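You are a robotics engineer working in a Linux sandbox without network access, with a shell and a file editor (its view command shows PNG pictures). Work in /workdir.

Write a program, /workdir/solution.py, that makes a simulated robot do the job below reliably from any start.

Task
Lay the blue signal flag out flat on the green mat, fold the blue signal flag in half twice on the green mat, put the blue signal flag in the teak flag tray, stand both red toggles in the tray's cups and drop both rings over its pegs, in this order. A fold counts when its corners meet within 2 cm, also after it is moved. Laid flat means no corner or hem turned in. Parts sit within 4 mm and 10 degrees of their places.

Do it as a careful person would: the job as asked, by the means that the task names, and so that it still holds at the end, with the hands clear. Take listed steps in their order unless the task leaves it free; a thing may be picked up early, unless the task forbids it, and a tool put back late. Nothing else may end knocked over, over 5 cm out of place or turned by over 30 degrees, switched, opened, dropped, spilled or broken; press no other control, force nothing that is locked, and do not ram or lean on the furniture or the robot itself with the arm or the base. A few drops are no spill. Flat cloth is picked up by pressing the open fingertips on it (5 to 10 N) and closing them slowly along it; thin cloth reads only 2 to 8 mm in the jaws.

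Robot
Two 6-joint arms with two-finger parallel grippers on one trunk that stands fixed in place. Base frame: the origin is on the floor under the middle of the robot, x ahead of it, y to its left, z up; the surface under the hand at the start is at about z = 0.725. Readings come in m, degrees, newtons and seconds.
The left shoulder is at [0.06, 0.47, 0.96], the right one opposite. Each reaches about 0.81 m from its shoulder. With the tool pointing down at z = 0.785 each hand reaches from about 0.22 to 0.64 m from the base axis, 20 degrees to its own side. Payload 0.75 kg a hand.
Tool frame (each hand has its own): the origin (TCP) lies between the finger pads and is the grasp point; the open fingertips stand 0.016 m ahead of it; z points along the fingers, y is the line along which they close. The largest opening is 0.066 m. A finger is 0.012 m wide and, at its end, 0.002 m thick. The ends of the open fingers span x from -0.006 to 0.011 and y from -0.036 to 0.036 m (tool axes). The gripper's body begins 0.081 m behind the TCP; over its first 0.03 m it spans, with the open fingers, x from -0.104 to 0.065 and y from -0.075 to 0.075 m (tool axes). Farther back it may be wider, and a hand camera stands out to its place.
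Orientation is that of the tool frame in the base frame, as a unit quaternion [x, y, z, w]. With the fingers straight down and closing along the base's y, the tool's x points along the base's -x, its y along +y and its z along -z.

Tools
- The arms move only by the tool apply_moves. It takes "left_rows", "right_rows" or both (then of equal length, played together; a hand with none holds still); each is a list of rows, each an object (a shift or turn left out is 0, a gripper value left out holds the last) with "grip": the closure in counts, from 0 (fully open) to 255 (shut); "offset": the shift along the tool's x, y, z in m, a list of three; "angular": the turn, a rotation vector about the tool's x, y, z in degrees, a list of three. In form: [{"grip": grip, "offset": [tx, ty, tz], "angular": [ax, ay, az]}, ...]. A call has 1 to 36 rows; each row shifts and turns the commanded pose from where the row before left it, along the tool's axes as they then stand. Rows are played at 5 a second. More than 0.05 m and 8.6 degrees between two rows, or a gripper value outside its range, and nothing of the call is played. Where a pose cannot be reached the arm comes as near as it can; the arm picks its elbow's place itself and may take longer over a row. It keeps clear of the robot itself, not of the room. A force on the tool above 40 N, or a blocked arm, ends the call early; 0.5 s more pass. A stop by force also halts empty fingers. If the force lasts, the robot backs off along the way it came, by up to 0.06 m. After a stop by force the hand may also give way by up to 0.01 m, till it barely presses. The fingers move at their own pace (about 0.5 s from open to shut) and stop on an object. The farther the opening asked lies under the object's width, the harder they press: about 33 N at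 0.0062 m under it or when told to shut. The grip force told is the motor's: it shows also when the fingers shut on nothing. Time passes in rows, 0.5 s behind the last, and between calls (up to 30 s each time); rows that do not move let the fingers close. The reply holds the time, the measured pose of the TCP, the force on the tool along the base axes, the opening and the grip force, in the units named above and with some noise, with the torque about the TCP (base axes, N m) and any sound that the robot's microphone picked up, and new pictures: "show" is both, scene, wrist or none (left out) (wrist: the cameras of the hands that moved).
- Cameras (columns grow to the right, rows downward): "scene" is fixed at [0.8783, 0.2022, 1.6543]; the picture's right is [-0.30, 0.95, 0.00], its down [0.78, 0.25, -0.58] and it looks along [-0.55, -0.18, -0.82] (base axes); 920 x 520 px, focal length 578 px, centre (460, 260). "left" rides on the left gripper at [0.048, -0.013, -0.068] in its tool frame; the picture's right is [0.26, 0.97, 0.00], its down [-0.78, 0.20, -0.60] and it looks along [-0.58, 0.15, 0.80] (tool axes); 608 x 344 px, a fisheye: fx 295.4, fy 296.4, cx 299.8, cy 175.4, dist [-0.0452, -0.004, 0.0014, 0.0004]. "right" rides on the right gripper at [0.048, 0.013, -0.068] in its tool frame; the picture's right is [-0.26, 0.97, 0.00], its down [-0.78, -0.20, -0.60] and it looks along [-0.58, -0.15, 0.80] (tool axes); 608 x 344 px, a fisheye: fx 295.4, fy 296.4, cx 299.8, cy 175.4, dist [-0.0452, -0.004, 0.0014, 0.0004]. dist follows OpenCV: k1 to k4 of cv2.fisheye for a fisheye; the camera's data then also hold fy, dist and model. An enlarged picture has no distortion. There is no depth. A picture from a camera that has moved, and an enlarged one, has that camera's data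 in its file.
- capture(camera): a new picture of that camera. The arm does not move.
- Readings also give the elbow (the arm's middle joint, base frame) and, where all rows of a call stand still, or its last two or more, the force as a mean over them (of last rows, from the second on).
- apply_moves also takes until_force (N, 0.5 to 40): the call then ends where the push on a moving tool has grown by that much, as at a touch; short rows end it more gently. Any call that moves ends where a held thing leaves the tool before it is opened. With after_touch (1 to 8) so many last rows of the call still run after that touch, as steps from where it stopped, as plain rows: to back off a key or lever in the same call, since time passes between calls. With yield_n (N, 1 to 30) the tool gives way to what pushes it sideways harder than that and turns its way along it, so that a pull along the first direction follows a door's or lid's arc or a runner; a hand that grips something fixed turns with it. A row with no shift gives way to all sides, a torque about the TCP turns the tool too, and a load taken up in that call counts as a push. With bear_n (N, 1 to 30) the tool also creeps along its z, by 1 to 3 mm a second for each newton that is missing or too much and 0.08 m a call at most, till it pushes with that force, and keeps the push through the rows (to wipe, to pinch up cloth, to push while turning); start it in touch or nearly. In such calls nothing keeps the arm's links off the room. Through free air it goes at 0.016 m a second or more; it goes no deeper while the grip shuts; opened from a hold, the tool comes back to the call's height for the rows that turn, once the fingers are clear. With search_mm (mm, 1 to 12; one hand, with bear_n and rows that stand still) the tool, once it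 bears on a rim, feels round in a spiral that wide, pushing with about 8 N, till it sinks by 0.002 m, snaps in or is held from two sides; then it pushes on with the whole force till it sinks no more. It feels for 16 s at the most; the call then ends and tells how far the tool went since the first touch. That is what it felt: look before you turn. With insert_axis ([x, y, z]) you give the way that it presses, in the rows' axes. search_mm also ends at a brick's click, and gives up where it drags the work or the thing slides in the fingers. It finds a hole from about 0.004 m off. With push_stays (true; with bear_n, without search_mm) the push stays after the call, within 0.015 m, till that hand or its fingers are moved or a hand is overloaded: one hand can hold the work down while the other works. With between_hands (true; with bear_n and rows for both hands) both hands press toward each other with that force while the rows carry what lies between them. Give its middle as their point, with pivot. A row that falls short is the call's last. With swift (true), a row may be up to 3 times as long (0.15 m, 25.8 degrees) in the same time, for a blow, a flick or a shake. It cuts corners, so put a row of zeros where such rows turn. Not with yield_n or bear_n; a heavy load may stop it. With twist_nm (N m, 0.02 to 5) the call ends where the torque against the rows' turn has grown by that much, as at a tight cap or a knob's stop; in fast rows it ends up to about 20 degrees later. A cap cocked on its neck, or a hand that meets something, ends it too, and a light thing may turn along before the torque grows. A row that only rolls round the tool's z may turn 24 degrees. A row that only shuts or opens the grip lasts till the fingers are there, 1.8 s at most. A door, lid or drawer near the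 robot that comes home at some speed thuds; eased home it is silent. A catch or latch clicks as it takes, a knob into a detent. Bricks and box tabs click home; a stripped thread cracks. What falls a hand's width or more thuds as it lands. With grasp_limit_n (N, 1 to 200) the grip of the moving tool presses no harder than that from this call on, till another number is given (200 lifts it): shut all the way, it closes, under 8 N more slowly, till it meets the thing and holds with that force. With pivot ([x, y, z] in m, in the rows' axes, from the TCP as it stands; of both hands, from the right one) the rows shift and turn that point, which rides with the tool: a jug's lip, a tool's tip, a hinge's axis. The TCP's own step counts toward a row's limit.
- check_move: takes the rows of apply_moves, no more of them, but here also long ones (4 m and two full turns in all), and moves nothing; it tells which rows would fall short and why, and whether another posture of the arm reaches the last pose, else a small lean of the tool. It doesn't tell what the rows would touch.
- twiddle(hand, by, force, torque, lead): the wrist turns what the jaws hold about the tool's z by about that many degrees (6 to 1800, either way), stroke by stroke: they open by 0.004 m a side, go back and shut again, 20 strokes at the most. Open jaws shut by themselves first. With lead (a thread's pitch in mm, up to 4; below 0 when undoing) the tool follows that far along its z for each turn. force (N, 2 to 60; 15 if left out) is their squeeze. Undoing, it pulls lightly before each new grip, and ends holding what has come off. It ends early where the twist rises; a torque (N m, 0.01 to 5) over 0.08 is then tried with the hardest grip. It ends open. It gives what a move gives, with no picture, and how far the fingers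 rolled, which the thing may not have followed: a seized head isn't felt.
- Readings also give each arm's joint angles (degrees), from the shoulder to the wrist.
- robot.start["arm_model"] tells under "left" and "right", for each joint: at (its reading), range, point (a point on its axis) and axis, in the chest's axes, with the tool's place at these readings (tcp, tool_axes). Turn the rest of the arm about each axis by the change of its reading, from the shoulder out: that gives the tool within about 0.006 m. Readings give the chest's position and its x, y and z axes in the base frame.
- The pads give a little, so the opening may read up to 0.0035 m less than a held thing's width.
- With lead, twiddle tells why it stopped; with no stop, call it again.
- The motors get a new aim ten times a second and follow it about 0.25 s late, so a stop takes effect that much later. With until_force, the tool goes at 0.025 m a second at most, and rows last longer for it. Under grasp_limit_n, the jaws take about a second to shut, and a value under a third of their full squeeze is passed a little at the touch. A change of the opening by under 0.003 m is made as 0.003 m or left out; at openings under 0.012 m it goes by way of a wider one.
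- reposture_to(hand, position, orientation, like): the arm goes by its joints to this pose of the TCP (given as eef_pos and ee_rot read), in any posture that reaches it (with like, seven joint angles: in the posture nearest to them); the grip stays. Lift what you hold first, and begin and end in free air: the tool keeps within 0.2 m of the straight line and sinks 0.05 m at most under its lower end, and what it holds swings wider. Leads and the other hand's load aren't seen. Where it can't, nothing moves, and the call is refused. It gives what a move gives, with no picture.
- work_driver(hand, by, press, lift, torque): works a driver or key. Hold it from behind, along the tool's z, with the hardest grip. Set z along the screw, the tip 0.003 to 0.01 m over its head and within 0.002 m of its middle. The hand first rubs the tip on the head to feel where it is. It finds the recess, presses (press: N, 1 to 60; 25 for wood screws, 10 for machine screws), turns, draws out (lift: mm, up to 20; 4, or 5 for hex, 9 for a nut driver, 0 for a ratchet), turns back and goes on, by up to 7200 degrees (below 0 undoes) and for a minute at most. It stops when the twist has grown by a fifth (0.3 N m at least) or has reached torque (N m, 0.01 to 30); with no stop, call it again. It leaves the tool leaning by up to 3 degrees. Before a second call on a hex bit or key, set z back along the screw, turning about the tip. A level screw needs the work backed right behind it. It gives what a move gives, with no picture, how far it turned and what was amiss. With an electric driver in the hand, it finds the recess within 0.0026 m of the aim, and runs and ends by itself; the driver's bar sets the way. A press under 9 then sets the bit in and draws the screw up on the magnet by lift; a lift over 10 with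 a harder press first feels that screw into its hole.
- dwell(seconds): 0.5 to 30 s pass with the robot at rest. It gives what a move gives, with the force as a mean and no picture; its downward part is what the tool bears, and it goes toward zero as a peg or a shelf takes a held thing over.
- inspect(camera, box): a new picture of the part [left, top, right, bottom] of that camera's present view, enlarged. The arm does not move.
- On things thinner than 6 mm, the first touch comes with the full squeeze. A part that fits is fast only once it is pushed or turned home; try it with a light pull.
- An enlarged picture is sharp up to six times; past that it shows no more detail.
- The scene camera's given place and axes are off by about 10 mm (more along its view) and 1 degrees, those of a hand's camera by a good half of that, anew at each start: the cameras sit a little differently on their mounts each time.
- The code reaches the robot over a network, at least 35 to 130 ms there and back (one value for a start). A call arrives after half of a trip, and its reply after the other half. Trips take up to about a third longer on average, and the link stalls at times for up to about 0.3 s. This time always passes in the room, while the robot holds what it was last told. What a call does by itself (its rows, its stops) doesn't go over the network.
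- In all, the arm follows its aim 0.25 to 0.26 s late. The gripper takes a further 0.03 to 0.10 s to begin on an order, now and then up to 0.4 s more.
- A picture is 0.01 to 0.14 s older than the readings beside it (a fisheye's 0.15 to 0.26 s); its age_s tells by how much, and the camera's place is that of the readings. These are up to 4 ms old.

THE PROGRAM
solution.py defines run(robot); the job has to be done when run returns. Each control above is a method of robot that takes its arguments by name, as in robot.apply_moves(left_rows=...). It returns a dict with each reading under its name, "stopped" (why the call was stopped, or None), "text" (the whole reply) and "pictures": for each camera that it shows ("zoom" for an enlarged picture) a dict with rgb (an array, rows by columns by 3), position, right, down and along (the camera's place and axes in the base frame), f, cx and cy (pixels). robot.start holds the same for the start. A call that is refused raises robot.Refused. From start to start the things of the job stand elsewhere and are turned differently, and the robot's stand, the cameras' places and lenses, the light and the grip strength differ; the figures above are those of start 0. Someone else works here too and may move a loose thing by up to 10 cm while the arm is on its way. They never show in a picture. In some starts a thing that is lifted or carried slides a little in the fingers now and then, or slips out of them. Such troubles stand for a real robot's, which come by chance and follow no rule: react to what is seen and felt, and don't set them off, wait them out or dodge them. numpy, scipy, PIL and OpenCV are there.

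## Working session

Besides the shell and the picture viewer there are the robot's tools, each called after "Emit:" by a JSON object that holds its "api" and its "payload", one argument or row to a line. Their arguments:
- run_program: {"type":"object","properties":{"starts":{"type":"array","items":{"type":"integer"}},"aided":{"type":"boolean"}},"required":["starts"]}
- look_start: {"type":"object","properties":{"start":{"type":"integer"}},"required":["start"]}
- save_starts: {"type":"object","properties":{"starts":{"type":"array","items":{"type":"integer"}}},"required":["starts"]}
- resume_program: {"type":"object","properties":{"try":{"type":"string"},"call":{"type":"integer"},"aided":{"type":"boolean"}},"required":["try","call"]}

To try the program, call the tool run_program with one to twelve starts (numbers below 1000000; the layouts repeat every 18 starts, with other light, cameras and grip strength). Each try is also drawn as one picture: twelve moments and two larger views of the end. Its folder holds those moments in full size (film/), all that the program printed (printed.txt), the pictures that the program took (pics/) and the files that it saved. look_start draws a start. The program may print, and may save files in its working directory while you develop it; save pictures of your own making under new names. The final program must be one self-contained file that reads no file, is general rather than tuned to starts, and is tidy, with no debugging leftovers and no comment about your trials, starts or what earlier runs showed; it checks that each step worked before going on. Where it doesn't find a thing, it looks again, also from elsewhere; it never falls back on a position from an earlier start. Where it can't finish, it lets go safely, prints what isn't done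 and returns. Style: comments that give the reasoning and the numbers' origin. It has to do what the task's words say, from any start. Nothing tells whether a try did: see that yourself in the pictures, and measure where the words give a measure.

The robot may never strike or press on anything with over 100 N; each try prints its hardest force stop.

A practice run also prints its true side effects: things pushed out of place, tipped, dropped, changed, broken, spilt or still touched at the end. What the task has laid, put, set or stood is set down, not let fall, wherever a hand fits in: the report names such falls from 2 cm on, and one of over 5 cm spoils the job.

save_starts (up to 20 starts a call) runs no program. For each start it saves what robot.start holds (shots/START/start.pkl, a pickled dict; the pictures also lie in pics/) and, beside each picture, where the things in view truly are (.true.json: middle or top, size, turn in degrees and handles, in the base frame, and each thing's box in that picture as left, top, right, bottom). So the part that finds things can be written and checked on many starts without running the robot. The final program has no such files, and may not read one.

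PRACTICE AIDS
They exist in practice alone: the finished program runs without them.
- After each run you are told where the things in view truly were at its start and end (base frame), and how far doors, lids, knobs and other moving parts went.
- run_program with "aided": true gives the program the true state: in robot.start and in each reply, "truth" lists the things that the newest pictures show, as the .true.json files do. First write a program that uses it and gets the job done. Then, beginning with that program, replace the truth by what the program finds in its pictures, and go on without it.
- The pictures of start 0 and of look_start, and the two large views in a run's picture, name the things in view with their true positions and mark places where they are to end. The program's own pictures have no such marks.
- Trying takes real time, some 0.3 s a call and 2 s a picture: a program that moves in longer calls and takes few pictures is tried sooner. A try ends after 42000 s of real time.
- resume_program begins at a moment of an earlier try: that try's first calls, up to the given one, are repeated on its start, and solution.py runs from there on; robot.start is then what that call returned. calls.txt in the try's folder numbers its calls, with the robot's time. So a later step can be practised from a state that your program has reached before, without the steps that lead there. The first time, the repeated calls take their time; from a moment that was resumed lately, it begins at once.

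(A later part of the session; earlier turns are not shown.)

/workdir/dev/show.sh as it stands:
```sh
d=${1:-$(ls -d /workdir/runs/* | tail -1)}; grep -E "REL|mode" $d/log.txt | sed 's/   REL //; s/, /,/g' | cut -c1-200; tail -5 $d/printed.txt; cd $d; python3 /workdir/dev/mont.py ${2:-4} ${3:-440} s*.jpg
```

View /workdir/dev/m.png

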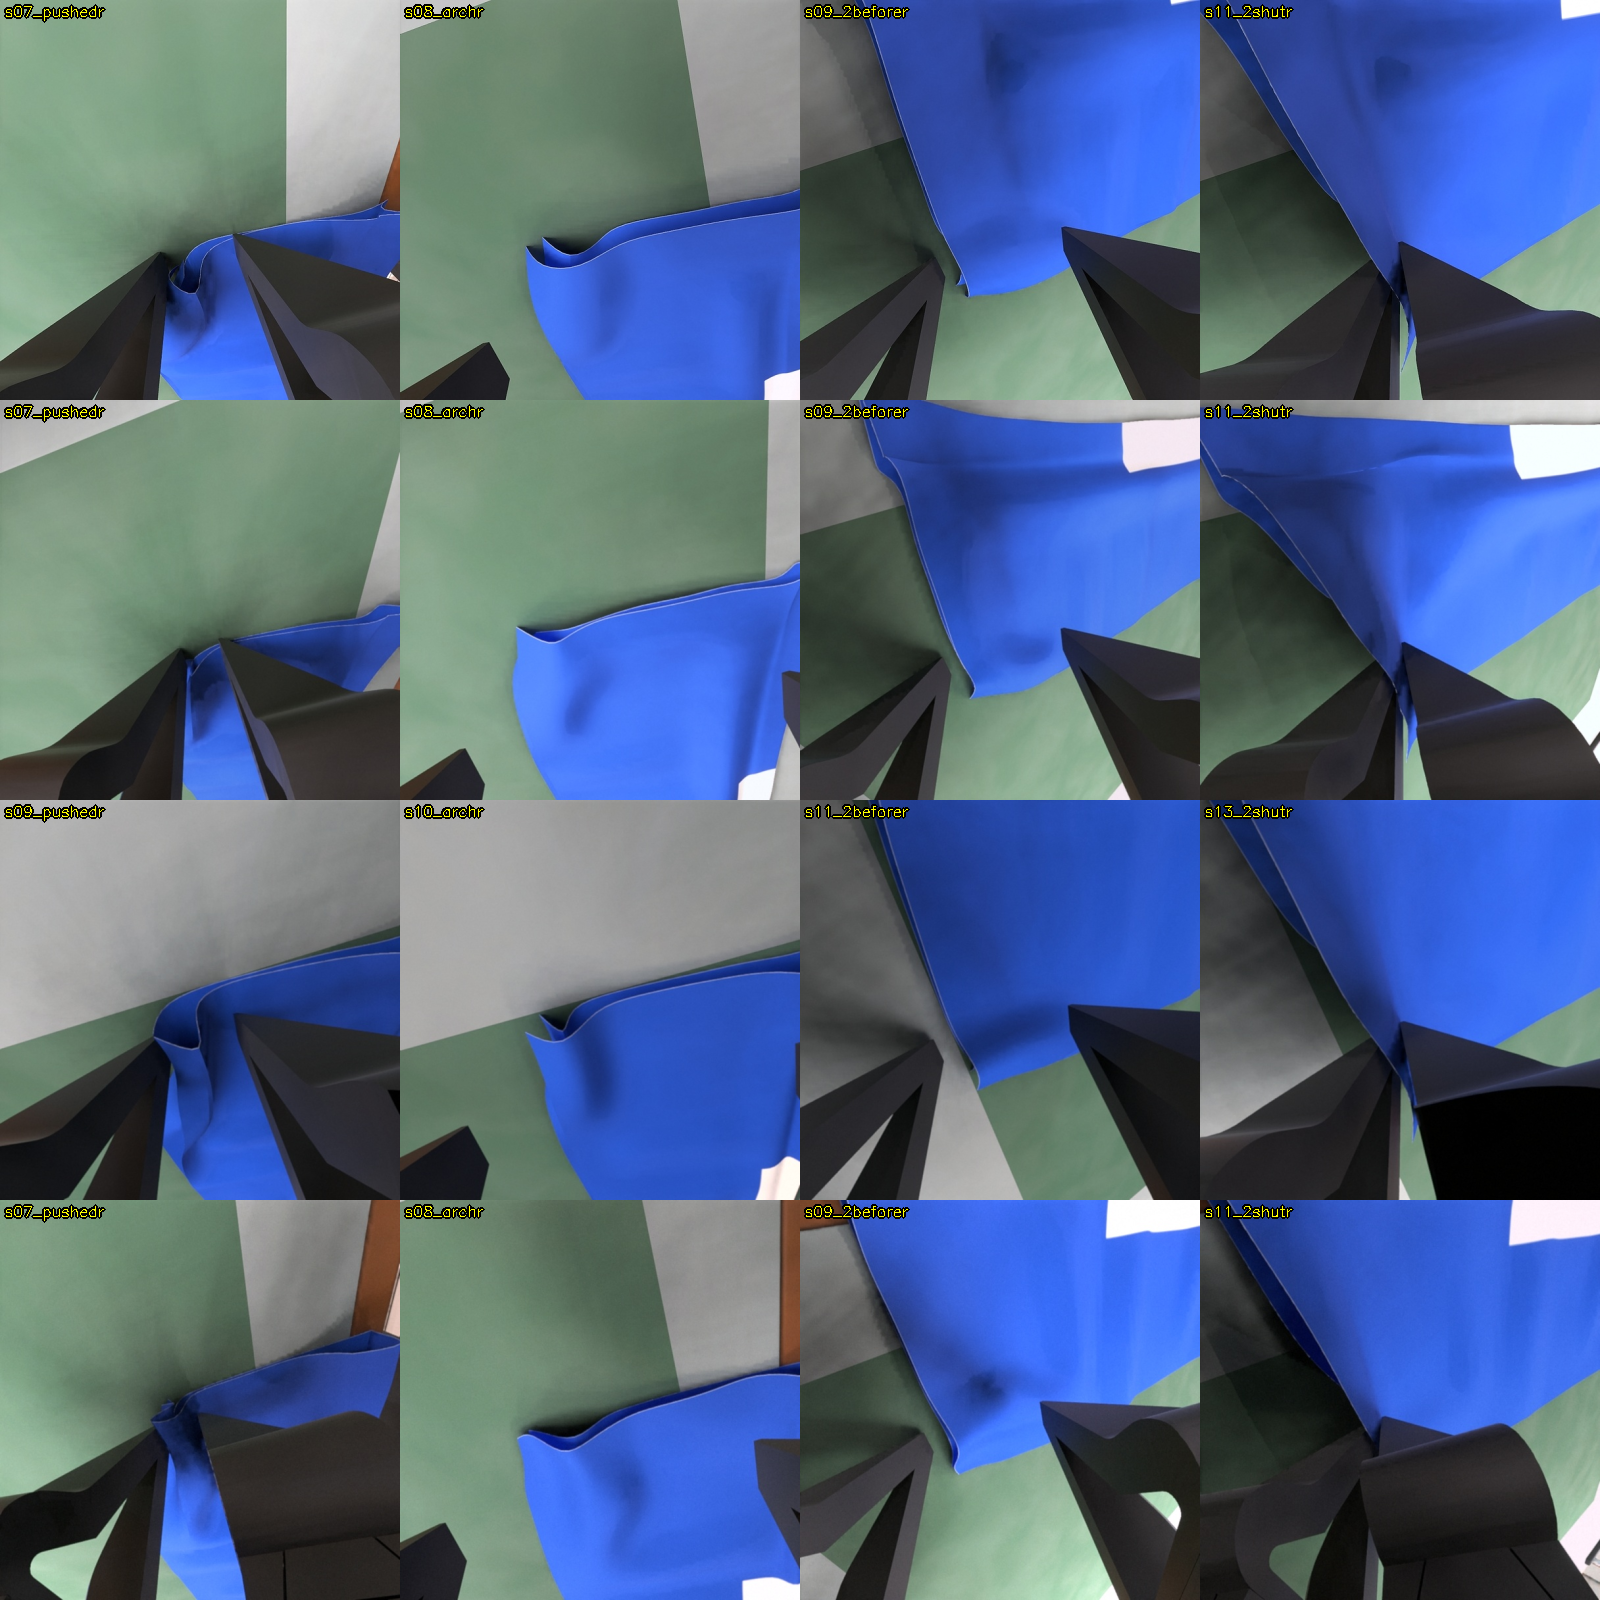

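```bash
cd /workdir; for r in 016 017 020 021 027 029; do d=$(ls -d runs/${r}_* | head -1); for f in dev/x1[3-8].py dev/y[123].py; do if grep -qF "$(tail -4 $f | head -1)" $d/solution.py && grep -qF "$(tail -12 $f | head -1)" $d/solution.py; then echo $r $f; fi; done; done; wc -l dev/x1[3-8].py; cat dev/x17.py | cut -c1-220 | head -120
```

```text
016 dev/x13.py
016 dev/x18.py
017 dev/x14.py
017 dev/x18.py
020 dev/x15.py
020 dev/x18.py
021 dev/x16.py
021 dev/x18.py
027 dev/y1.py
029 dev/y1.py
029 dev/y2.py
   66 dev/x13.py
   63 dev/x14.py
  120 dev/x15.py
   82 dev/x16.py
   37 dev/x17.py
    3 dev/x18.py
  371 total
def run2(robot):
    rig,mat,off=begin(robot); L,R=rig.arms; tr(rig,'begin',off,[L,R])
    slide_strip(rig,off,0.38,0.15)
    def cs(): return true3(rig,off) if not FAKE else FC
    C=cs(); u=unit((C[0]+C[3]-C[1]-C[2])*[1,1,0]); d=np.cross(u,UP); yaw=bearing(d)
    c=u*max(C[1]@u,C[2]@u)+d*max(C[1]@d,C[2]@d)+UP*TABLE; hem=d*(C[1]@d-c@d)
    first,wr,t,w,deep=0.009,0.034,40,0.036,0.016
    G={R:tips_at(c+u*(first+JAW/2)+d*0.016,attitude(yaw,10))}
    eye=viewpoint(L,c+u*0.04+UP*0.01,0.27,-70,33); check({L:[eye]},'eye')
    rig.move({R:shifted(G[R],UP*0.05),L:eye},0.22,jaws={L:JAW})
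    press(rig,G,8,clear=0.012,within=0.002)
    stroke(rig,[R],[[JAW],[0.058],[0.048],[wr]],8); tr(rig,'ruck',off,[R]); zoom(rig,R,'ruck')
    rig.run({R:[R.joints]*2},push={R:-UP*1.0}); rig.move({R:[shifted(R.pose,UP*0.004),shifted(R.pose,UP*0.008),shifted(R.pose,UP*0.05)]},0.08,jaws={R:wr+0.004}); tr(rig,'ruckup',off,[R]); zoom(rig,R,'ruckup')
    mid=c+u*(first+JAW/2)+hem; R0=spun(yaw,t,-90)
    A=low_tip(mid-d*0.014+UP*0.04,R0,w); B=low_tip(mid-d*0.014+UP*0.003,R0,w); D=low_tip(mid+d*deep+UP*0.003,R0,w)
    check({R:[A,B,D]},'insert')
    rig.move({R:[shifted(R.pose,UP*0.04),A]},0.2,jaws={R:w}); rig.move({R:B},0.08); rig.settle({R:B},0.001,3); tr(rig,'before',off,[R]); wrist(rig,R,'before'); zoom(rig,L,'before',(200,60,400,200))
    rig.move({R:D},0.04); tr(rig,'in',off,[R]); wrist(rig,R,'in'); zoom(rig,L,'in',(200,60,400,200))
    E=low_tip(mid+d*(deep+0.004)+UP*0.006,R0,0)
    rig.move({R:E},0.02,jaws={R:0},rest=2); tr(rig,'shut',off,[R]); wrist(rig,R,'shut'); zoom(rig,L,'shut',(200,60,400,200))
    rig.move({R:shifted(E,UP*0.04+u*0.005)},0.06); tr(rig,'up',off,[R]); wrist(rig,R,'up'); zoom(rig,L,'up',(200,40,400,180))
    if not FAKE and cs()[[1,2],2].min()<TABLE+0.02: return
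    rig.move({L:frame(attitude(-75,25),[0.33,0.36,0.90])},0.22)
    p0=tips_of(E); al=first+JAW/2; r=0.178-al
    def P(y,h,phi,x=p0[0]): return tips_at([x,y,TABLE+h],spun(0,t+20*np.sin(np.radians(phi)),-90-phi*0.95))
    def low(): C=cs(); return (C[0]+C[3])/2
    yo=0.08; y0=p0[1]
    Pa={R:[P(y0+0.012,0.08,30),P(y0+0.04,r,60),P(y0+0.04,r+0.012,70)]}; check(Pa,'rise'); rig.move(Pa,0.1); tr(rig,'risen',off,[R]); shot(rig,'risen')
    Pa={R:[P(min(y0+0.04,yo-0.178-0.075),r+0.012,60)]}; rig.move(Pa,0.1); tr(rig,'drag',off,[R])
    yl=low()[1] if not FAKE else yo; yf=yl-0.178
    def arc2(deg): b=np.radians(deg); q=r*(1-0.1*np.sin(2*b)); return P(yf+q*np.sin(b),q*np.cos(b)+0.012,90+deg)
    Pa={R:[arc2(0)]}; check(Pa,'apex'); rig.move(Pa,0.1); tr(rig,'apex',off,[R]); shot(rig,'apex')
    Pa={R:[arc2(25),arc2(50),P(yl-al-0.006,0.035,180)]}; check(Pa,'arc2'); rig.move(Pa,0.1); tr(rig,'over',off,[R]); wrist(rig,R,'over'); shot(rig,'over')
    C=cs(); m=(C[0]+C[3]-C[1]-C[2])/2; E=P(tips_of(R.pose)[1]+m[1],0.012,180,tips_of(R.pose)[0]+m[0]+0.005) if not FAKE else P(yl-al,0.012,180)
    check({R:[E]},'end'); rig.move({R:E},0.05); rig.settle({R:E},0.002,1); tr(rig,'laid',off,[R]); wrist(rig,R,'laid')
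    rig.move({R:shifted(E,E[:3,1]*-0.005)},0.04,jaws={R:0.012},rest=1); tr(rig,'open',off,[R])
    rig.move({R:[shifted(R.pose,-X*0.03),shifted(R.pose,-X*0.035+UP*0.04)]},0.05); tr(rig,'FOLD2',off,[R]); wrist(rig,R,'fold2'); shot(rig,'fold2')
```

```bash
cd /workdir; cat dev/x15.py | cut -c1-240 | sed -n 40,120p; for d in runs/020_*; do echo $d $(grep -h mode $d/log.txt | cut -c1-150); grep -hE "^(laid|2laid|open|2open|FOLD2|brush|2brush)" $d/log.txt | tail -2 | cut -c1-210; done
```

```text
    #   a along dip lean hend rel short
    P1=[(25,8,.5,10,6,'A',0),(25,15,.2,0,12,'B',0),(32,8,.5,0,6,'C','on'),(32,15,.8,10,12,'A',0),(18,8,.5,10,12,'C',0),(18,15,.5,0,6,'B','stop'),
        (25,25,.8,10,20,'B',0),(25,8,.8,0,20,'C',0),(32,25,.2,10,6,'B','on'),(25,15,.5,5,6,'A',0),(38,10,.5,10,12,'A',0),(22,10,1.1,10,12,'B','stop')][V%12]
    P2=[(28,8,1.2,10,8,'A'),(28,8,1.2,0,14,'B'),(28,16,1.8,10,8,'C'),(35,8,1.2,10,14,'A'),(22,8,1.2,10,14,'B'),(35,16,0.7,0,8,'A'),
        (28,16,1.2,0,20,'C'),(22,16,1.8,0,8,'A'),(35,8,1.8,0,20,'B'),(28,8,0.7,10,8,'B'),(28,25,1.2,10,14,'A'),(35,16,1.5,20,14,'C')][V%12]
    log('mode',P1,P2)
    flatten(rig,mat,off,0.275)
    a,along,dip,lean,hend,kind,short=P1; a/=1000; along/=1000; dip/=1000; hend/=1000; F=10; lean={10:6,0:0,5:3}[lean]
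    for attempt in range(2):
        C=corners(rig,off,1); u=unit(C[3]-C[2]); out=np.cross(u,UP); w=a+0.009
        G={L:tips_at(C[3]-along*u-(a-w/2)*out,attitude(bearing(-u),lean)),R:tips_at(C[2]+along*u-(a-w/2)*out,attitude(bearing(u),lean))}
        check({k:[T] for k,T in G.items()},'pick')
        scoop(rig,G,{L:out,R:out},w,F,dip,off,'1',attempt==0)
        rig.move({k:shifted(T,UP*0.04-out*0.012) for k,T in G.items()},0.08); tr(rig,'1up',off,both); zoom(rig,L,'1up'); zoom(rig,R,'1up')
        if FAKE or min(L.width,R.width)>0.0008: break
        rig.move(lifted(G,0.008),0.08); rig.hold(both,2,jaws={L:w,R:w}); rig.move({k:[shifted(T,out*0.03+UP*0.008),shifted(T,out*0.03+UP*0.04)] if False else shifted(T,UP*0.04) for k,T in G.items()},0.1); tr(rig,'1retry',off,both); a=max(a+
    r=0.142-a; tilt=25
    def goal():
        C=corners(rig,off,1); u=unit(C[0]-C[1]); out=np.cross(u,UP)
        return {L:C[0]-along*u,R:C[1]+along*u},out,{L:attitude(bearing(-u),lean),R:attitude(bearing(u),lean)}
    def arc(deg):
        c,out,Rs=goal(); b=np.radians(deg); q=r*(1-0.13*abs(np.sin(2*b)))
        return {k:tips_at(c[k]+out*(0.140-q*np.sin(b))+UP*(q*np.cos(b)+0.008),tilted(Rs[k],-out,tilt*np.clip((deg+45)/90,0,1))) for k in both}
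    def path(ps): return {k:[p[k] for p in ps] for k in ps[0]}
    rig.move(path([arc(-45),arc(-20),arc(0)]),0.1); tr(rig,'1apex',off,both)
    Pa=path([arc(25),arc(50),arc(68)]); check(Pa,'arc'); rig.move(Pa,0.08); tr(rig,'1at68',off,both); wrist(rig,L,'1at68'); wrist(rig,R,'1at68')
    c,out,Rs=goal(); d=a+0.003+0.2*hend+(0.016 if short else 0)
    while True:
        E={k:tips_at(c[k]+out*d+UP*hend,tilted(Rs[k],-out,tilt)) for k in both}
        if min(map(platform_gap,E.values()))>0.02 or tilt<5: break
        tilt-=3
    log('tilt',tilt); check({k:[T] for k,T in E.items()},'end')
    rig.move(E,0.04); rig.settle(E,0.002,2); tr(rig,'1laid',off,both); zoom(rig,L,'1laid'); zoom(rig,R,'1laid')
    let_go(rig,E,-out,a,kind,off,'1')
    def survey(tag,arms=both):
        c,out,Rs=goal(); rig.move({k:viewpoint(k,c[k]+out*0.01,0.15,-k.side*90,0) for k in arms},0.2); tr(rig,tag,off,arms)
        for k in arms: wrist(rig,k,tag)
    survey('1see'); shot(rig,'1see')
    C=corners(rig,off,2); c,out,Rs=goal()
    if FAKE or true3(rig,off)[2:,2].max()>TABLE+0.006:
        pat(rig,{L:tips_at(C[3]+out*0.006-Y*0.006,attitude(-90,0)),R:tips_at(C[2]+out*0.006+Y*0.006,attitude(90,0))}); tr(rig,'1pat',off,both)
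    if short:
        C=corners(rig,off,2); gap={L:(C[3]-C[0])@out,R:(C[2]-C[1])@out}; log('gaps',gap.values())
        e=0.004 if short=='on' else -0.004; w=0.036
        G={k:tips_at(c[k]+out*(e+w/2)-k.side*Y*(0.014-along),attitude(-k.side*90+bearing(out),0)) for k in both}
        aims=set_down(rig,G,{L:-out,R:-out},w,8,0.0005 if short=='on' else 0.001); tr(rig,'msdown',off,both); zoom(rig,L,'msdown'); zoom(rig,R,'msdown')
        for x in (0.036,0.030,0.024)+((0.018,) if e<0 else ()): stroke(rig,both,[[x]],8,aims); tr(rig,f'ms{x}',off,both)
        zoom(rig,L,'ms'); zoom(rig,R,'ms'); let_up(rig,both); survey('mssee')
    gaps(rig,'FOLD1')
    # fold 2
    a,along,dip,lean,hend,kind=P2; a/=1000; along/=1000; dip/=1000; hend/=1000; F=12
    rig.move({R:frame(attitude(75,35),[0.33,-0.2,0.86])},0.2)
    for attempt in range(2):
        C=corners(rig,off,2) if not FAKE else np.array([[.28,.19,TABLE],[.28,-.18,TABLE],[.28,-.18,TABLE],[.28,.19,TABLE]])
        u=unit(C[0]+C[3]-C[1]-C[2]); a0=np.cross(u,UP); hem=sorted([C[0]@u,C[3]@u]); w=a+0.008+min(hem[1]-hem[0],0.01)
        T=tips_at(u*(hem[0]-a+w/2)+a0*(max(C[0]@a0,C[3]@a0)+along)+UP*TABLE,attitude(bearing(a0),lean))
        rig.move({L:shifted(T,UP*0.07)},0.2)
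        scoop(rig,{L:T},{L:u},w,F,dip,off,'2',attempt==0)
        rig.move({L:shifted(T,UP*0.05-u*0.012)},0.08); tr(rig,'2up',off,[L]); wrist(rig,L,'2up'); wrist(rig,R,'2up')
        if FAKE or true3(rig,off)[[0,3],2].min()>TABLE+0.04: break
        rig.move({L:shifted(T,UP*0.008)},0.08); rig.hold([L],2,jaws={L:w+0.015}); rig.move({L:shifted(T,UP*0.05)},0.1); tr(rig,'2retry',off,[L]); a=0.033; dip=0.0012
    r=0.180-a; yo=-0.005; Xp=tips_of(T)[0]; R0=attitude(0,lean); tilt=25
    def P(y,h,t=0): return tips_at([Xp,y,TABLE+h],tilted(R0,-Y,t))
    def low(): C=corners(rig,off,2); return (C[1]+C[2])/2 if not FAKE else at((0.28,yo),TABLE)
    rig.move({L:P(0.20,r+0.02)},0.1)
    rig.move({L:P(0.20+np.clip(yo-low()[1],0,0.12),r+0.02)},0.1); tr(rig,'2drag',off,[L])
    def aim():
        if FAKE: return 0.29
        C=true3(rig,off); return low()[0]+np.clip(tips_of(L.pose)[0]-(C[0,0]+C[3,0])/2,0,0.03)
    yf=low()[1]+0.177; Xp=aim()
    def arc2(deg): b=np.radians(deg); q=r*(1-0.13*np.sin(2*b)); return P(yf-q*np.sin(b),q*np.cos(b)+0.012,tilt*min(1,(deg+20)/70))
    rig.move({L:arc2(0),R:frame(attitude(75,30),[0.30,-0.27,0.86])},0.1); tr(rig,'2apex',off,[L]); wrist(rig,R,'2apex')
    Pa={L:[arc2(d) for d in (25,50,72)]}; check(Pa,'arc2'); rig.move(Pa,0.08); tr(rig,'2at72',off,[L]); wrist(rig,L,'2at72'); wrist(rig,R,'2at72')
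    Xp=aim(); E={L:P(low()[1]+a+0.004+0.2*hend,hend,tilt)}; check({L:[E[L]]},'end2')
    rig.move(E,0.04); rig.settle(E,0.002,2); tr(rig,'2laid',off,[L]); zoom(rig,L,'2laid'); wrist(rig,R,'2laid')
    let_go(rig,E,-Y,a,kind,off,'2')
    rig.move({L:viewpoint(L,low(),0.15,0,0)},0.2); tr(rig,'2see',off,[L]); wrist(rig,L,'2see'); wrist(rig,R,'2see'); shot(rig,'2see')
    if not FAKE and true3(rig,off)[:,2].max()>TABLE+0.008:
        C=true3(rig,off); c=C[np.argmax(C[:,2])]; pat(rig,{L:tips_at(at(c+[0.006,0.004,0],TABLE+0.002),attitude(0,5))}); tr(rig,'2pat',off,[L])
        rig.move({L:viewpoint(L,low(),0.15,0,0)},0.2); wrist(rig,L,'2pat')
    tr(rig,'FOLD2',off,[L])
runs/020_start0 mode (25, 8, 0.5, 10, 6, 'A', 0) (28, 8, 1.2, 10, 8, 'A')
runs/020_start108 mode (25, 25, 0.8, 10, 20, 'B', 0) (28, 16, 1.2, 0, 20, 'C')
runs/020_start126 mode (25, 8, 0.8, 0, 20, 'C', 0) (22, 16, 1.8, 0, 8, 'A')
runs/020_start144 mode (32, 25, 0.2, 10, 6, 'B', 'on') (35, 8, 1.8, 0, 20, 'B')
runs/020_start162 mode (25, 15, 0.5, 5, 6, 'A', 0) (28, 8, 0.7, 10, 8, 'B')
runs/020_start18 mode (25, 15, 0.2, 0, 12, 'B', 0) (28, 8, 1.2, 0, 14, 'B')
runs/020_start180 mode (38, 10, 0.5, 10, 12, 'A', 0) (28, 25, 1.2, 10, 14, 'A')
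runs/020_start198 mode (22, 10, 1.1, 10, 12, 'B', 'stop') (35, 16, 1.5, 20, 14, 'C')
runs/020_start36 mode (32, 8, 0.5, 0, 6, 'C', 'on') (28, 16, 1.8, 10, 8, 'C')
runs/020_start54 mode (32, 15, 0.8, 10, 12, 'A', 0) (35, 8, 1.2, 10, 14, 'A')
runs/020_start72 mode (18, 8, 0.5, 10, 12, 'C', 0) (22, 8, 1.2, 10, 14, 'B')
runs/020_start90 mode (18, 15, 0.5, 0, 6, 'B', 'stop') (35, 16, 0.7, 0, 8, 'A')
```

```bash
cd /workdir; sed -n 1,38p dev/x15.py | cut -c1-240 | grep -A14 "def let_go"; for s in 0 18 36 54 72 90 108 126 144 162 180 198; do echo "== $s $(grep -h mode runs/020_start$s/log.txt | sed 's/.*) (/(/')"; grep -hE " (2up|2laid|2open|2see|FOLD2) |^(2up|2laid|2open|2see|FOLD2)" runs/020_start$s/log.txt | cut -c1-200| sed 's/, /,/g'; done | head -70
```

```text
def let_go(rig,E,way,a,kind,off,tag):
    arms=list(E); tl=abs(E[arms[0]][2,1])
    w={'A':0.022,'B':0.012,'C':0.034}[kind]
    def back(T): y=T[:3,1]*np.sign(T[2,1]+1e-9); return shifted(T,y*w/2) if abs(T[2,1])>0.1 else T
    E={k:back(T) for k,T in E.items()}
    rig.move(E,0.04,jaws={k:w for k in arms},rest=1); tr(rig,tag+'open',off,arms); zoom(rig,arms[0],tag+'open')
    if kind=='C': rig.move({k:shifted(T,-T[:3,2]*0.05) for k,T in E.items()},0.07)
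    else:
        S={k:tips_at(tips_of(T)+way*(a+w*0.6),tilted(T[:3,:3],way,-17)) for k,T in E.items()}; check({k:[T] for k,T in S.items()},'sweep')
        rig.move({k:[T,shifted(T,UP*0.04)] for k,T in S.items()},0.05)
    tr(rig,tag+'free',off,arms)
def pat(rig,G,F=3):
    rig.move(lifted(G,0.04),0.15,jaws={a:0.006 for a in G}); rig.move(lifted({a:resting(T) for a,T in G.items()},0.001),0.05,free=False); bear(rig,{a:F for a in G}); let_up(rig,list(G))
def run2(robot):
    rig=Rig(robot); L,R=rig.arms; both=[L,R]
== 0 (28, 8, 1.2, 10, 8, 'A')
   REL 2up      t88 l[362,195,48]w2.1 C [323,218,2] [333,-135,2] [354,-128,7] [358,196,49] d03 63 d12 23 MAX 353 open 0.42 top 0.788 
   REL 2up      t111 l[364,171,46]w2.3 C [322,204,16] [318,-105,2] [335,-97,6] [362,172,47] d03 60 d12 19 MAX 309 open 0.37 top 0.79 
   REL 2laid    t131 l[316,-46,134]w65.9 C [323,206,13] [318,-105,2] [335,-97,6] [363,191,2] d03 44 d12 19 MAX 311 open 0.37 top 0.758 
   REL 2open    t135 l[318,-32,118]w22.0 C [323,206,13] [318,-105,2] [335,-97,6] [363,191,2] d03 44 d12 19 MAX 311 open 0.37 top 0.758 
   REL 2see     t141 l[316,-97,125]w22.0 C [323,206,13] [318,-105,2] [335,-97,6] [363,191,2] d03 44 d12 19 MAX 311 open 0.37 top 0.758 
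   REL FOLD2    t156 l[319,-96,118]w6.1 C [325,207,10] [318,-105,2] [335,-97,6] [363,191,2] d03 42 d12 19 MAX 312 open 0.38 top 0.758 
== 18 (28, 8, 1.2, 0, 14, 'B')
   REL 2up      t62 l[290,182,49]w1.7 C [269,182,51] [284,-142,5] [296,-134,3] [284,183,64] d03 20 d12 15 MAX 330 open 0.47 top 0.797 
   REL 2laid    t74 l[284,36,10]w1.8 C [262,37,12] [264,-3,7] [280,4,5] [276,32,23] d03 18 d12 18 MAX 40 open 0.23 top 0.761 
   REL 2open    t76 l[281,44,10]w11.8 C [260,39,11] [264,-3,7] [280,4,5] [276,44,16] d03 17 d12 18 MAX 49 open 0.23 top 0.764 
   REL 2see     t79 l[266,-9,52]w11.8 C [258,31,11] [264,-3,6] [280,4,4] [276,8,21] d03 31 d12 18 MAX 36 open 0.23 top 0.762 
   REL FOLD2    t90 l[267,-10,60]w5.5 C [258,33,11] [264,-3,6] [280,4,4] [279,8,15] d03 33 d12 18 MAX 37 open 0.23 top 0.762 
== 36 (28, 16, 1.8, 10, 8, 'C')
   REL 2up      t89 l[332,187,46]w1.7 C [305,198,67] [291,-139,4] [318,-133,8] [318,188,54] d03 21 d12 28 MAX 343 open 0.46 top 0.792 
   REL 2laid    t99 l[322,32,7]w1.7 C [306,33,2] [287,-2,5] [315,3,6] [309,27,12] d03 12 d12 28 MAX 40 open 0.24 top 0.79 
   REL 2open    t101 l[322,50,10]w33.6 C [305,55,6] [287,-1,5] [315,4,6] [309,32,9] d03 24 d12 28 MAX 59 open 0.24 top 0.788 
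   REL 2see     t104 l[294,-7,47]w33.6 C [304,54,7] [286,0,5] [314,5,7] [313,29,14] d03 27 d12 29 MAX 57 open 0.24 top 0.782 
   REL FOLD2    t115 l[296,-8,60]w5.2 C [307,51,5] [287,0,5] [315,4,7] [316,31,11] d03 23 d12 28 MAX 55 open 0.24 top 0.779 
== 54 (35, 8, 1.2, 10, 14, 'A')
   REL 2up      t67 l[311,168,48]w1.9 C [298,184,47] [288,-151,4] [320,-147,9] [304,169,60] d03 21 d12 33 MAX 338 open 0.47 top 0.798 
   REL 2laid    t79 l[303,42,8]w1.9 C [278,51,10] [271,-5,5] [308,-1,11] [296,38,19] d03 24 d12 38 MAX 60 open 0.22 top 0.764 
   REL 2open    t80 l[303,52,10]w21.5 C [278,69,22] [269,0,5] [305,3,12] [294,53,24] d03 23 d12 37 MAX 72 open 0.23 top 0.768 
   REL 2see     t84 l[281,-11,54]w21.5 C [279,41,15] [269,0,5] [305,2,11] [299,29,14] d03 23 d12 37 MAX 47 open 0.23 top 0.768 
   REL FOLD2    t94 l[283,-10,63]w5.9 C [282,43,11] [269,0,5] [305,2,11] [299,27,13] d03 23 d12 37 MAX 47 open 0.23 top 0.768 
== 72 (22, 8, 1.2, 10, 14, 'B')
   REL 2up      t93 l[569,179,41]w0.0 C [302,198,0] [332,-176,10] [569,-157,3] [557,204,3] d03 255 d12 238 MAX 444 open 0.88 top 0.74 
   REL 2up      t114 l[562,188,40]w0.0 C [291,206,0] [353,-164,10] [588,-124,3] [542,221,5] d03 251 d12 238 MAX 444 open 0.87 top 0.74 
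   REL 2laid    t137 l[407,-15,154]w65.0 C [291,206,0] [353,-164,10] [588,-124,3] [542,221,5] d03 251 d12 238 MAX 444 open 0.87 top 0.74 
   REL 2open    t143 l[411,-16,162]w11.8 C [291,206,0] [353,-164,10] [588,-124,3] [542,221,5] d03 251 d12 238 MAX 444 open 0.87 top 0.74 
   REL 2see     t151 l[406,-69,173]w11.8 C [291,206,0] [353,-164,10] [588,-124,3] [542,221,5] d03 251 d12 238 MAX 444 open 0.87 top 0.74 
   REL FOLD2    t166 l[404,-68,174]w6.1 C [291,206,0] [353,-164,10] [588,-124,3] [542,221,5] d03 251 d12 238 MAX 444 open 0.87 top 0.74 
== 90 (35, 16, 0.7, 0, 8, 'A')
   REL 2up      t107 l[380,187,46]w1.6 C [303,239,0] [309,-138,2] [365,-133,8] [375,201,56] d03 99 d12 57 MAX 377 open 0.44 top 0.793 
   REL 2up      t126 l[391,202,46]w1.6 C [313,250,52] [311,-115,2] [367,-110,9] [379,212,60] d03 77 d12 57 MAX 368 open 0.41 top 0.792 
   REL 2laid    t138 l[365,35,35]w1.6 C [276,41,7] [295,6,3] [347,-4,12] [348,28,47] d03 83 d12 54 MAX 84 open 0.22 top 0.781 
   REL 2open    t140 l[375,31,54]w22.1 C [280,37,9] [295,6,3] [348,-4,12] [354,7,43] d03 87 d12 55 MAX 87 open 0.22 top 0.782 
   REL 2see     t144 l[315,-19,60]w22.1 C [269,32,9] [291,1,3] [344,-11,9] [347,-17,17] d03 92 d12 55 MAX 92 open 0.22 top 0.764 
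   REL FOLD2    t154 l[310,-11,58]w6.1 C [268,41,8] [288,9,3] [342,-7,3] [341,-15,0] d03 92 d12 56 MAX 92 open 0.22 top 0.759 
== 108 (28, 16, 1.2, 0, 20, 'C')
   REL 2up      t96 l[369,192,46]w2.2 C [345,198,58] [314,-134,7] [330,-121,1] [354,192,58] d03 11 d12 21 MAX 337 open 0.42 top 0.79 
   REL 2laid    t109 l[359,4,105]w2.0 C [331,-7,104] [321,-18,5] [340,-9,1] [343,-1,116] d03 18 d12 21 MAX 115 open 0.19 top 0.856 
   REL 2open    t112 l[354,37,32]w34.1 C [325,66,12] [321,-18,4] [339,-9,1] [335,44,4] d03 25 d12 20 MAX 84 open 0.2 top 0.754 
   REL 2see     t116 l[321,-16,32]w34.1 C [325,66,12] [321,-18,4] [339,-9,1] [335,44,4] d03 25 d12 20 MAX 84 open 0.2 top 0.754 
   REL FOLD2    t128 l[316,-19,56]w6.4 C [323,68,10] [318,-17,4] [337,-8,1] [333,46,4] d03 25 d12 21 MAX 85 open 0.2 top 0.754 
== 126 (22, 16, 1.8, 0, 8, 'A')
   REL 2up      t98 l[385,179,44]w1.6 C [329,181,72] [323,-155,6] [344,-146,4] [359,181,68] d03 30 d12 23 MAX 344 open 0.42 top 0.797 
   REL 2laid    t111 l[350,2,74]w1.6 C [339,-30,39] [323,-11,4] [347,-5,4] [333,-24,66] d03 28 d12 25 MAX 66 open 0.21 top 0.827 
   REL 2open    t115 l[346,21,49]w22.4 C [315,-35,0] [323,-11,0] [348,-5,3] [322,-35,11] d03 13 d12 26 MAX 45 open 0.24 top 0.751 
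   REL 2see     t119 l[331,-20,56]w22.4 C [316,-35,0] [323,-11,0] [348,-5,3] [321,-35,7] d03 9 d12 26 MAX 44 open 0.24 top 0.75 
   REL FOLD2    t119 l[331,-20,56]w22.4 C [316,-35,0] [323,-11,0] [348,-5,3] [321,-35,7] d03 9 d12 26 MAX 44 open 0.24 top 0.75 
== 144 (35, 8, 1.8, 0, 20, 'B')
   REL 2up      t93 l[319,181,47]w2.2 C [300,183,49] [294,-133,7] [305,-131,7] [320,181,60] d03 23 d12 11 MAX 320 open 0.4 top 0.789 
   REL 2laid    t104 l[305,45,14]w2.2 C [287,43,20] [296,-6,7] [306,-3,7] [306,39,26] d03 20 d12 10 MAX 51 open 0.22 top 0.773 
   REL 2open    t105 l[307,47,16]w11.5 C [287,45,24] [296,-6,8] [306,-3,8] [308,37,27] d03 23 d12 10 MAX 54 open 0.22 top 0.772 
   REL 2see     t108 l[295,-17,55]w11.5 C [286,33,8] [295,-6,8] [306,-3,7] [303,27,5] d03 18 d12 11 MAX 41 open 0.22 top 0.773 
   REL FOLD2    t108 l[295,-17,55]w11.5 C [286,33,8] [295,-6,8] [306,-3,7] [303,27,5] d03 18 d12 11 MAX 41 open 0.22 top 0.773 
== 162 (28, 8, 0.7, 10, 8, 'B')
   REL 2up      t75 l[304,180,45]w1.8 C [282,181,44] [286,-155,7] [303,-150,4] [303,181,55] d03 24 d12 18 MAX 340 open 0.45 top 0.787 
   REL 2laid    t87 l[295,35,6]w1.8 C [273,37,5] [276,-5,8] [291,1,5] [294,31,16] d03 24 d12 16 MAX 42 open 0.23 top 0.763 
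   REL 2open    t88 l[295,40,5]w11.9 C [276,46,5] [276,-2,3] [291,5,2] [298,37,13] d03 25 d12 17 MAX 48 open 0.23 top 0.764 
   REL 2see     t92 l[279,-21,53]w11.9 C [278,22,10] [277,-13,7] [292,-7,4] [302,18,11] d03 24 d12 16 MAX 40 open 0.23 top 0.764 
   REL FOLD2    t104 l[281,-23,65]w5.5 C [279,20,12] [277,-13,6] [292,-7,4] [324,8,3] d03 47 d12 16 MAX 52 open 0.23 top 0.764 
== 180 (28, 25, 1.2, 10, 14, 'A')
   REL 2up      t68 l[357,178,46]w1.9 C [294,197,60] [303,-162,7] [333,-152,9] [344,193,57] d03 50 d12 32 MAX 363 open 0.46 top 0.785 
   REL 2laid    t78 l[334,27,15]w1.6 C [285,201,22] [287,-9,6] [314,-1,12] [322,10,17] d03 195 d12 29 MAX 211 open 0.26 top 0.782 
   REL 2open    t79 l[334,41,10]w22.4 C [287,199,24] [287,-7,7] [315,1,12] [324,17,15] d03 186 d12 30 MAX 207 open 0.26 top 0.777 
   REL 2see     t82 l[297,-20,58]w22.4 C [287,199,23] [287,-8,5] [315,1,11] [324,11,11] d03 192 d12 30 MAX 208 open 0.26 top 0.777 
   REL FOLD2    t96 l[294,-9,54]w6.2 C [287,199,17] [287,-8,5] [315,1,11] [324,11,11] d03 192 d12 30 MAX 207 open 0.26 top 0.778 
== 198 (35, 16, 1.5, 20, 14, 'C')
```

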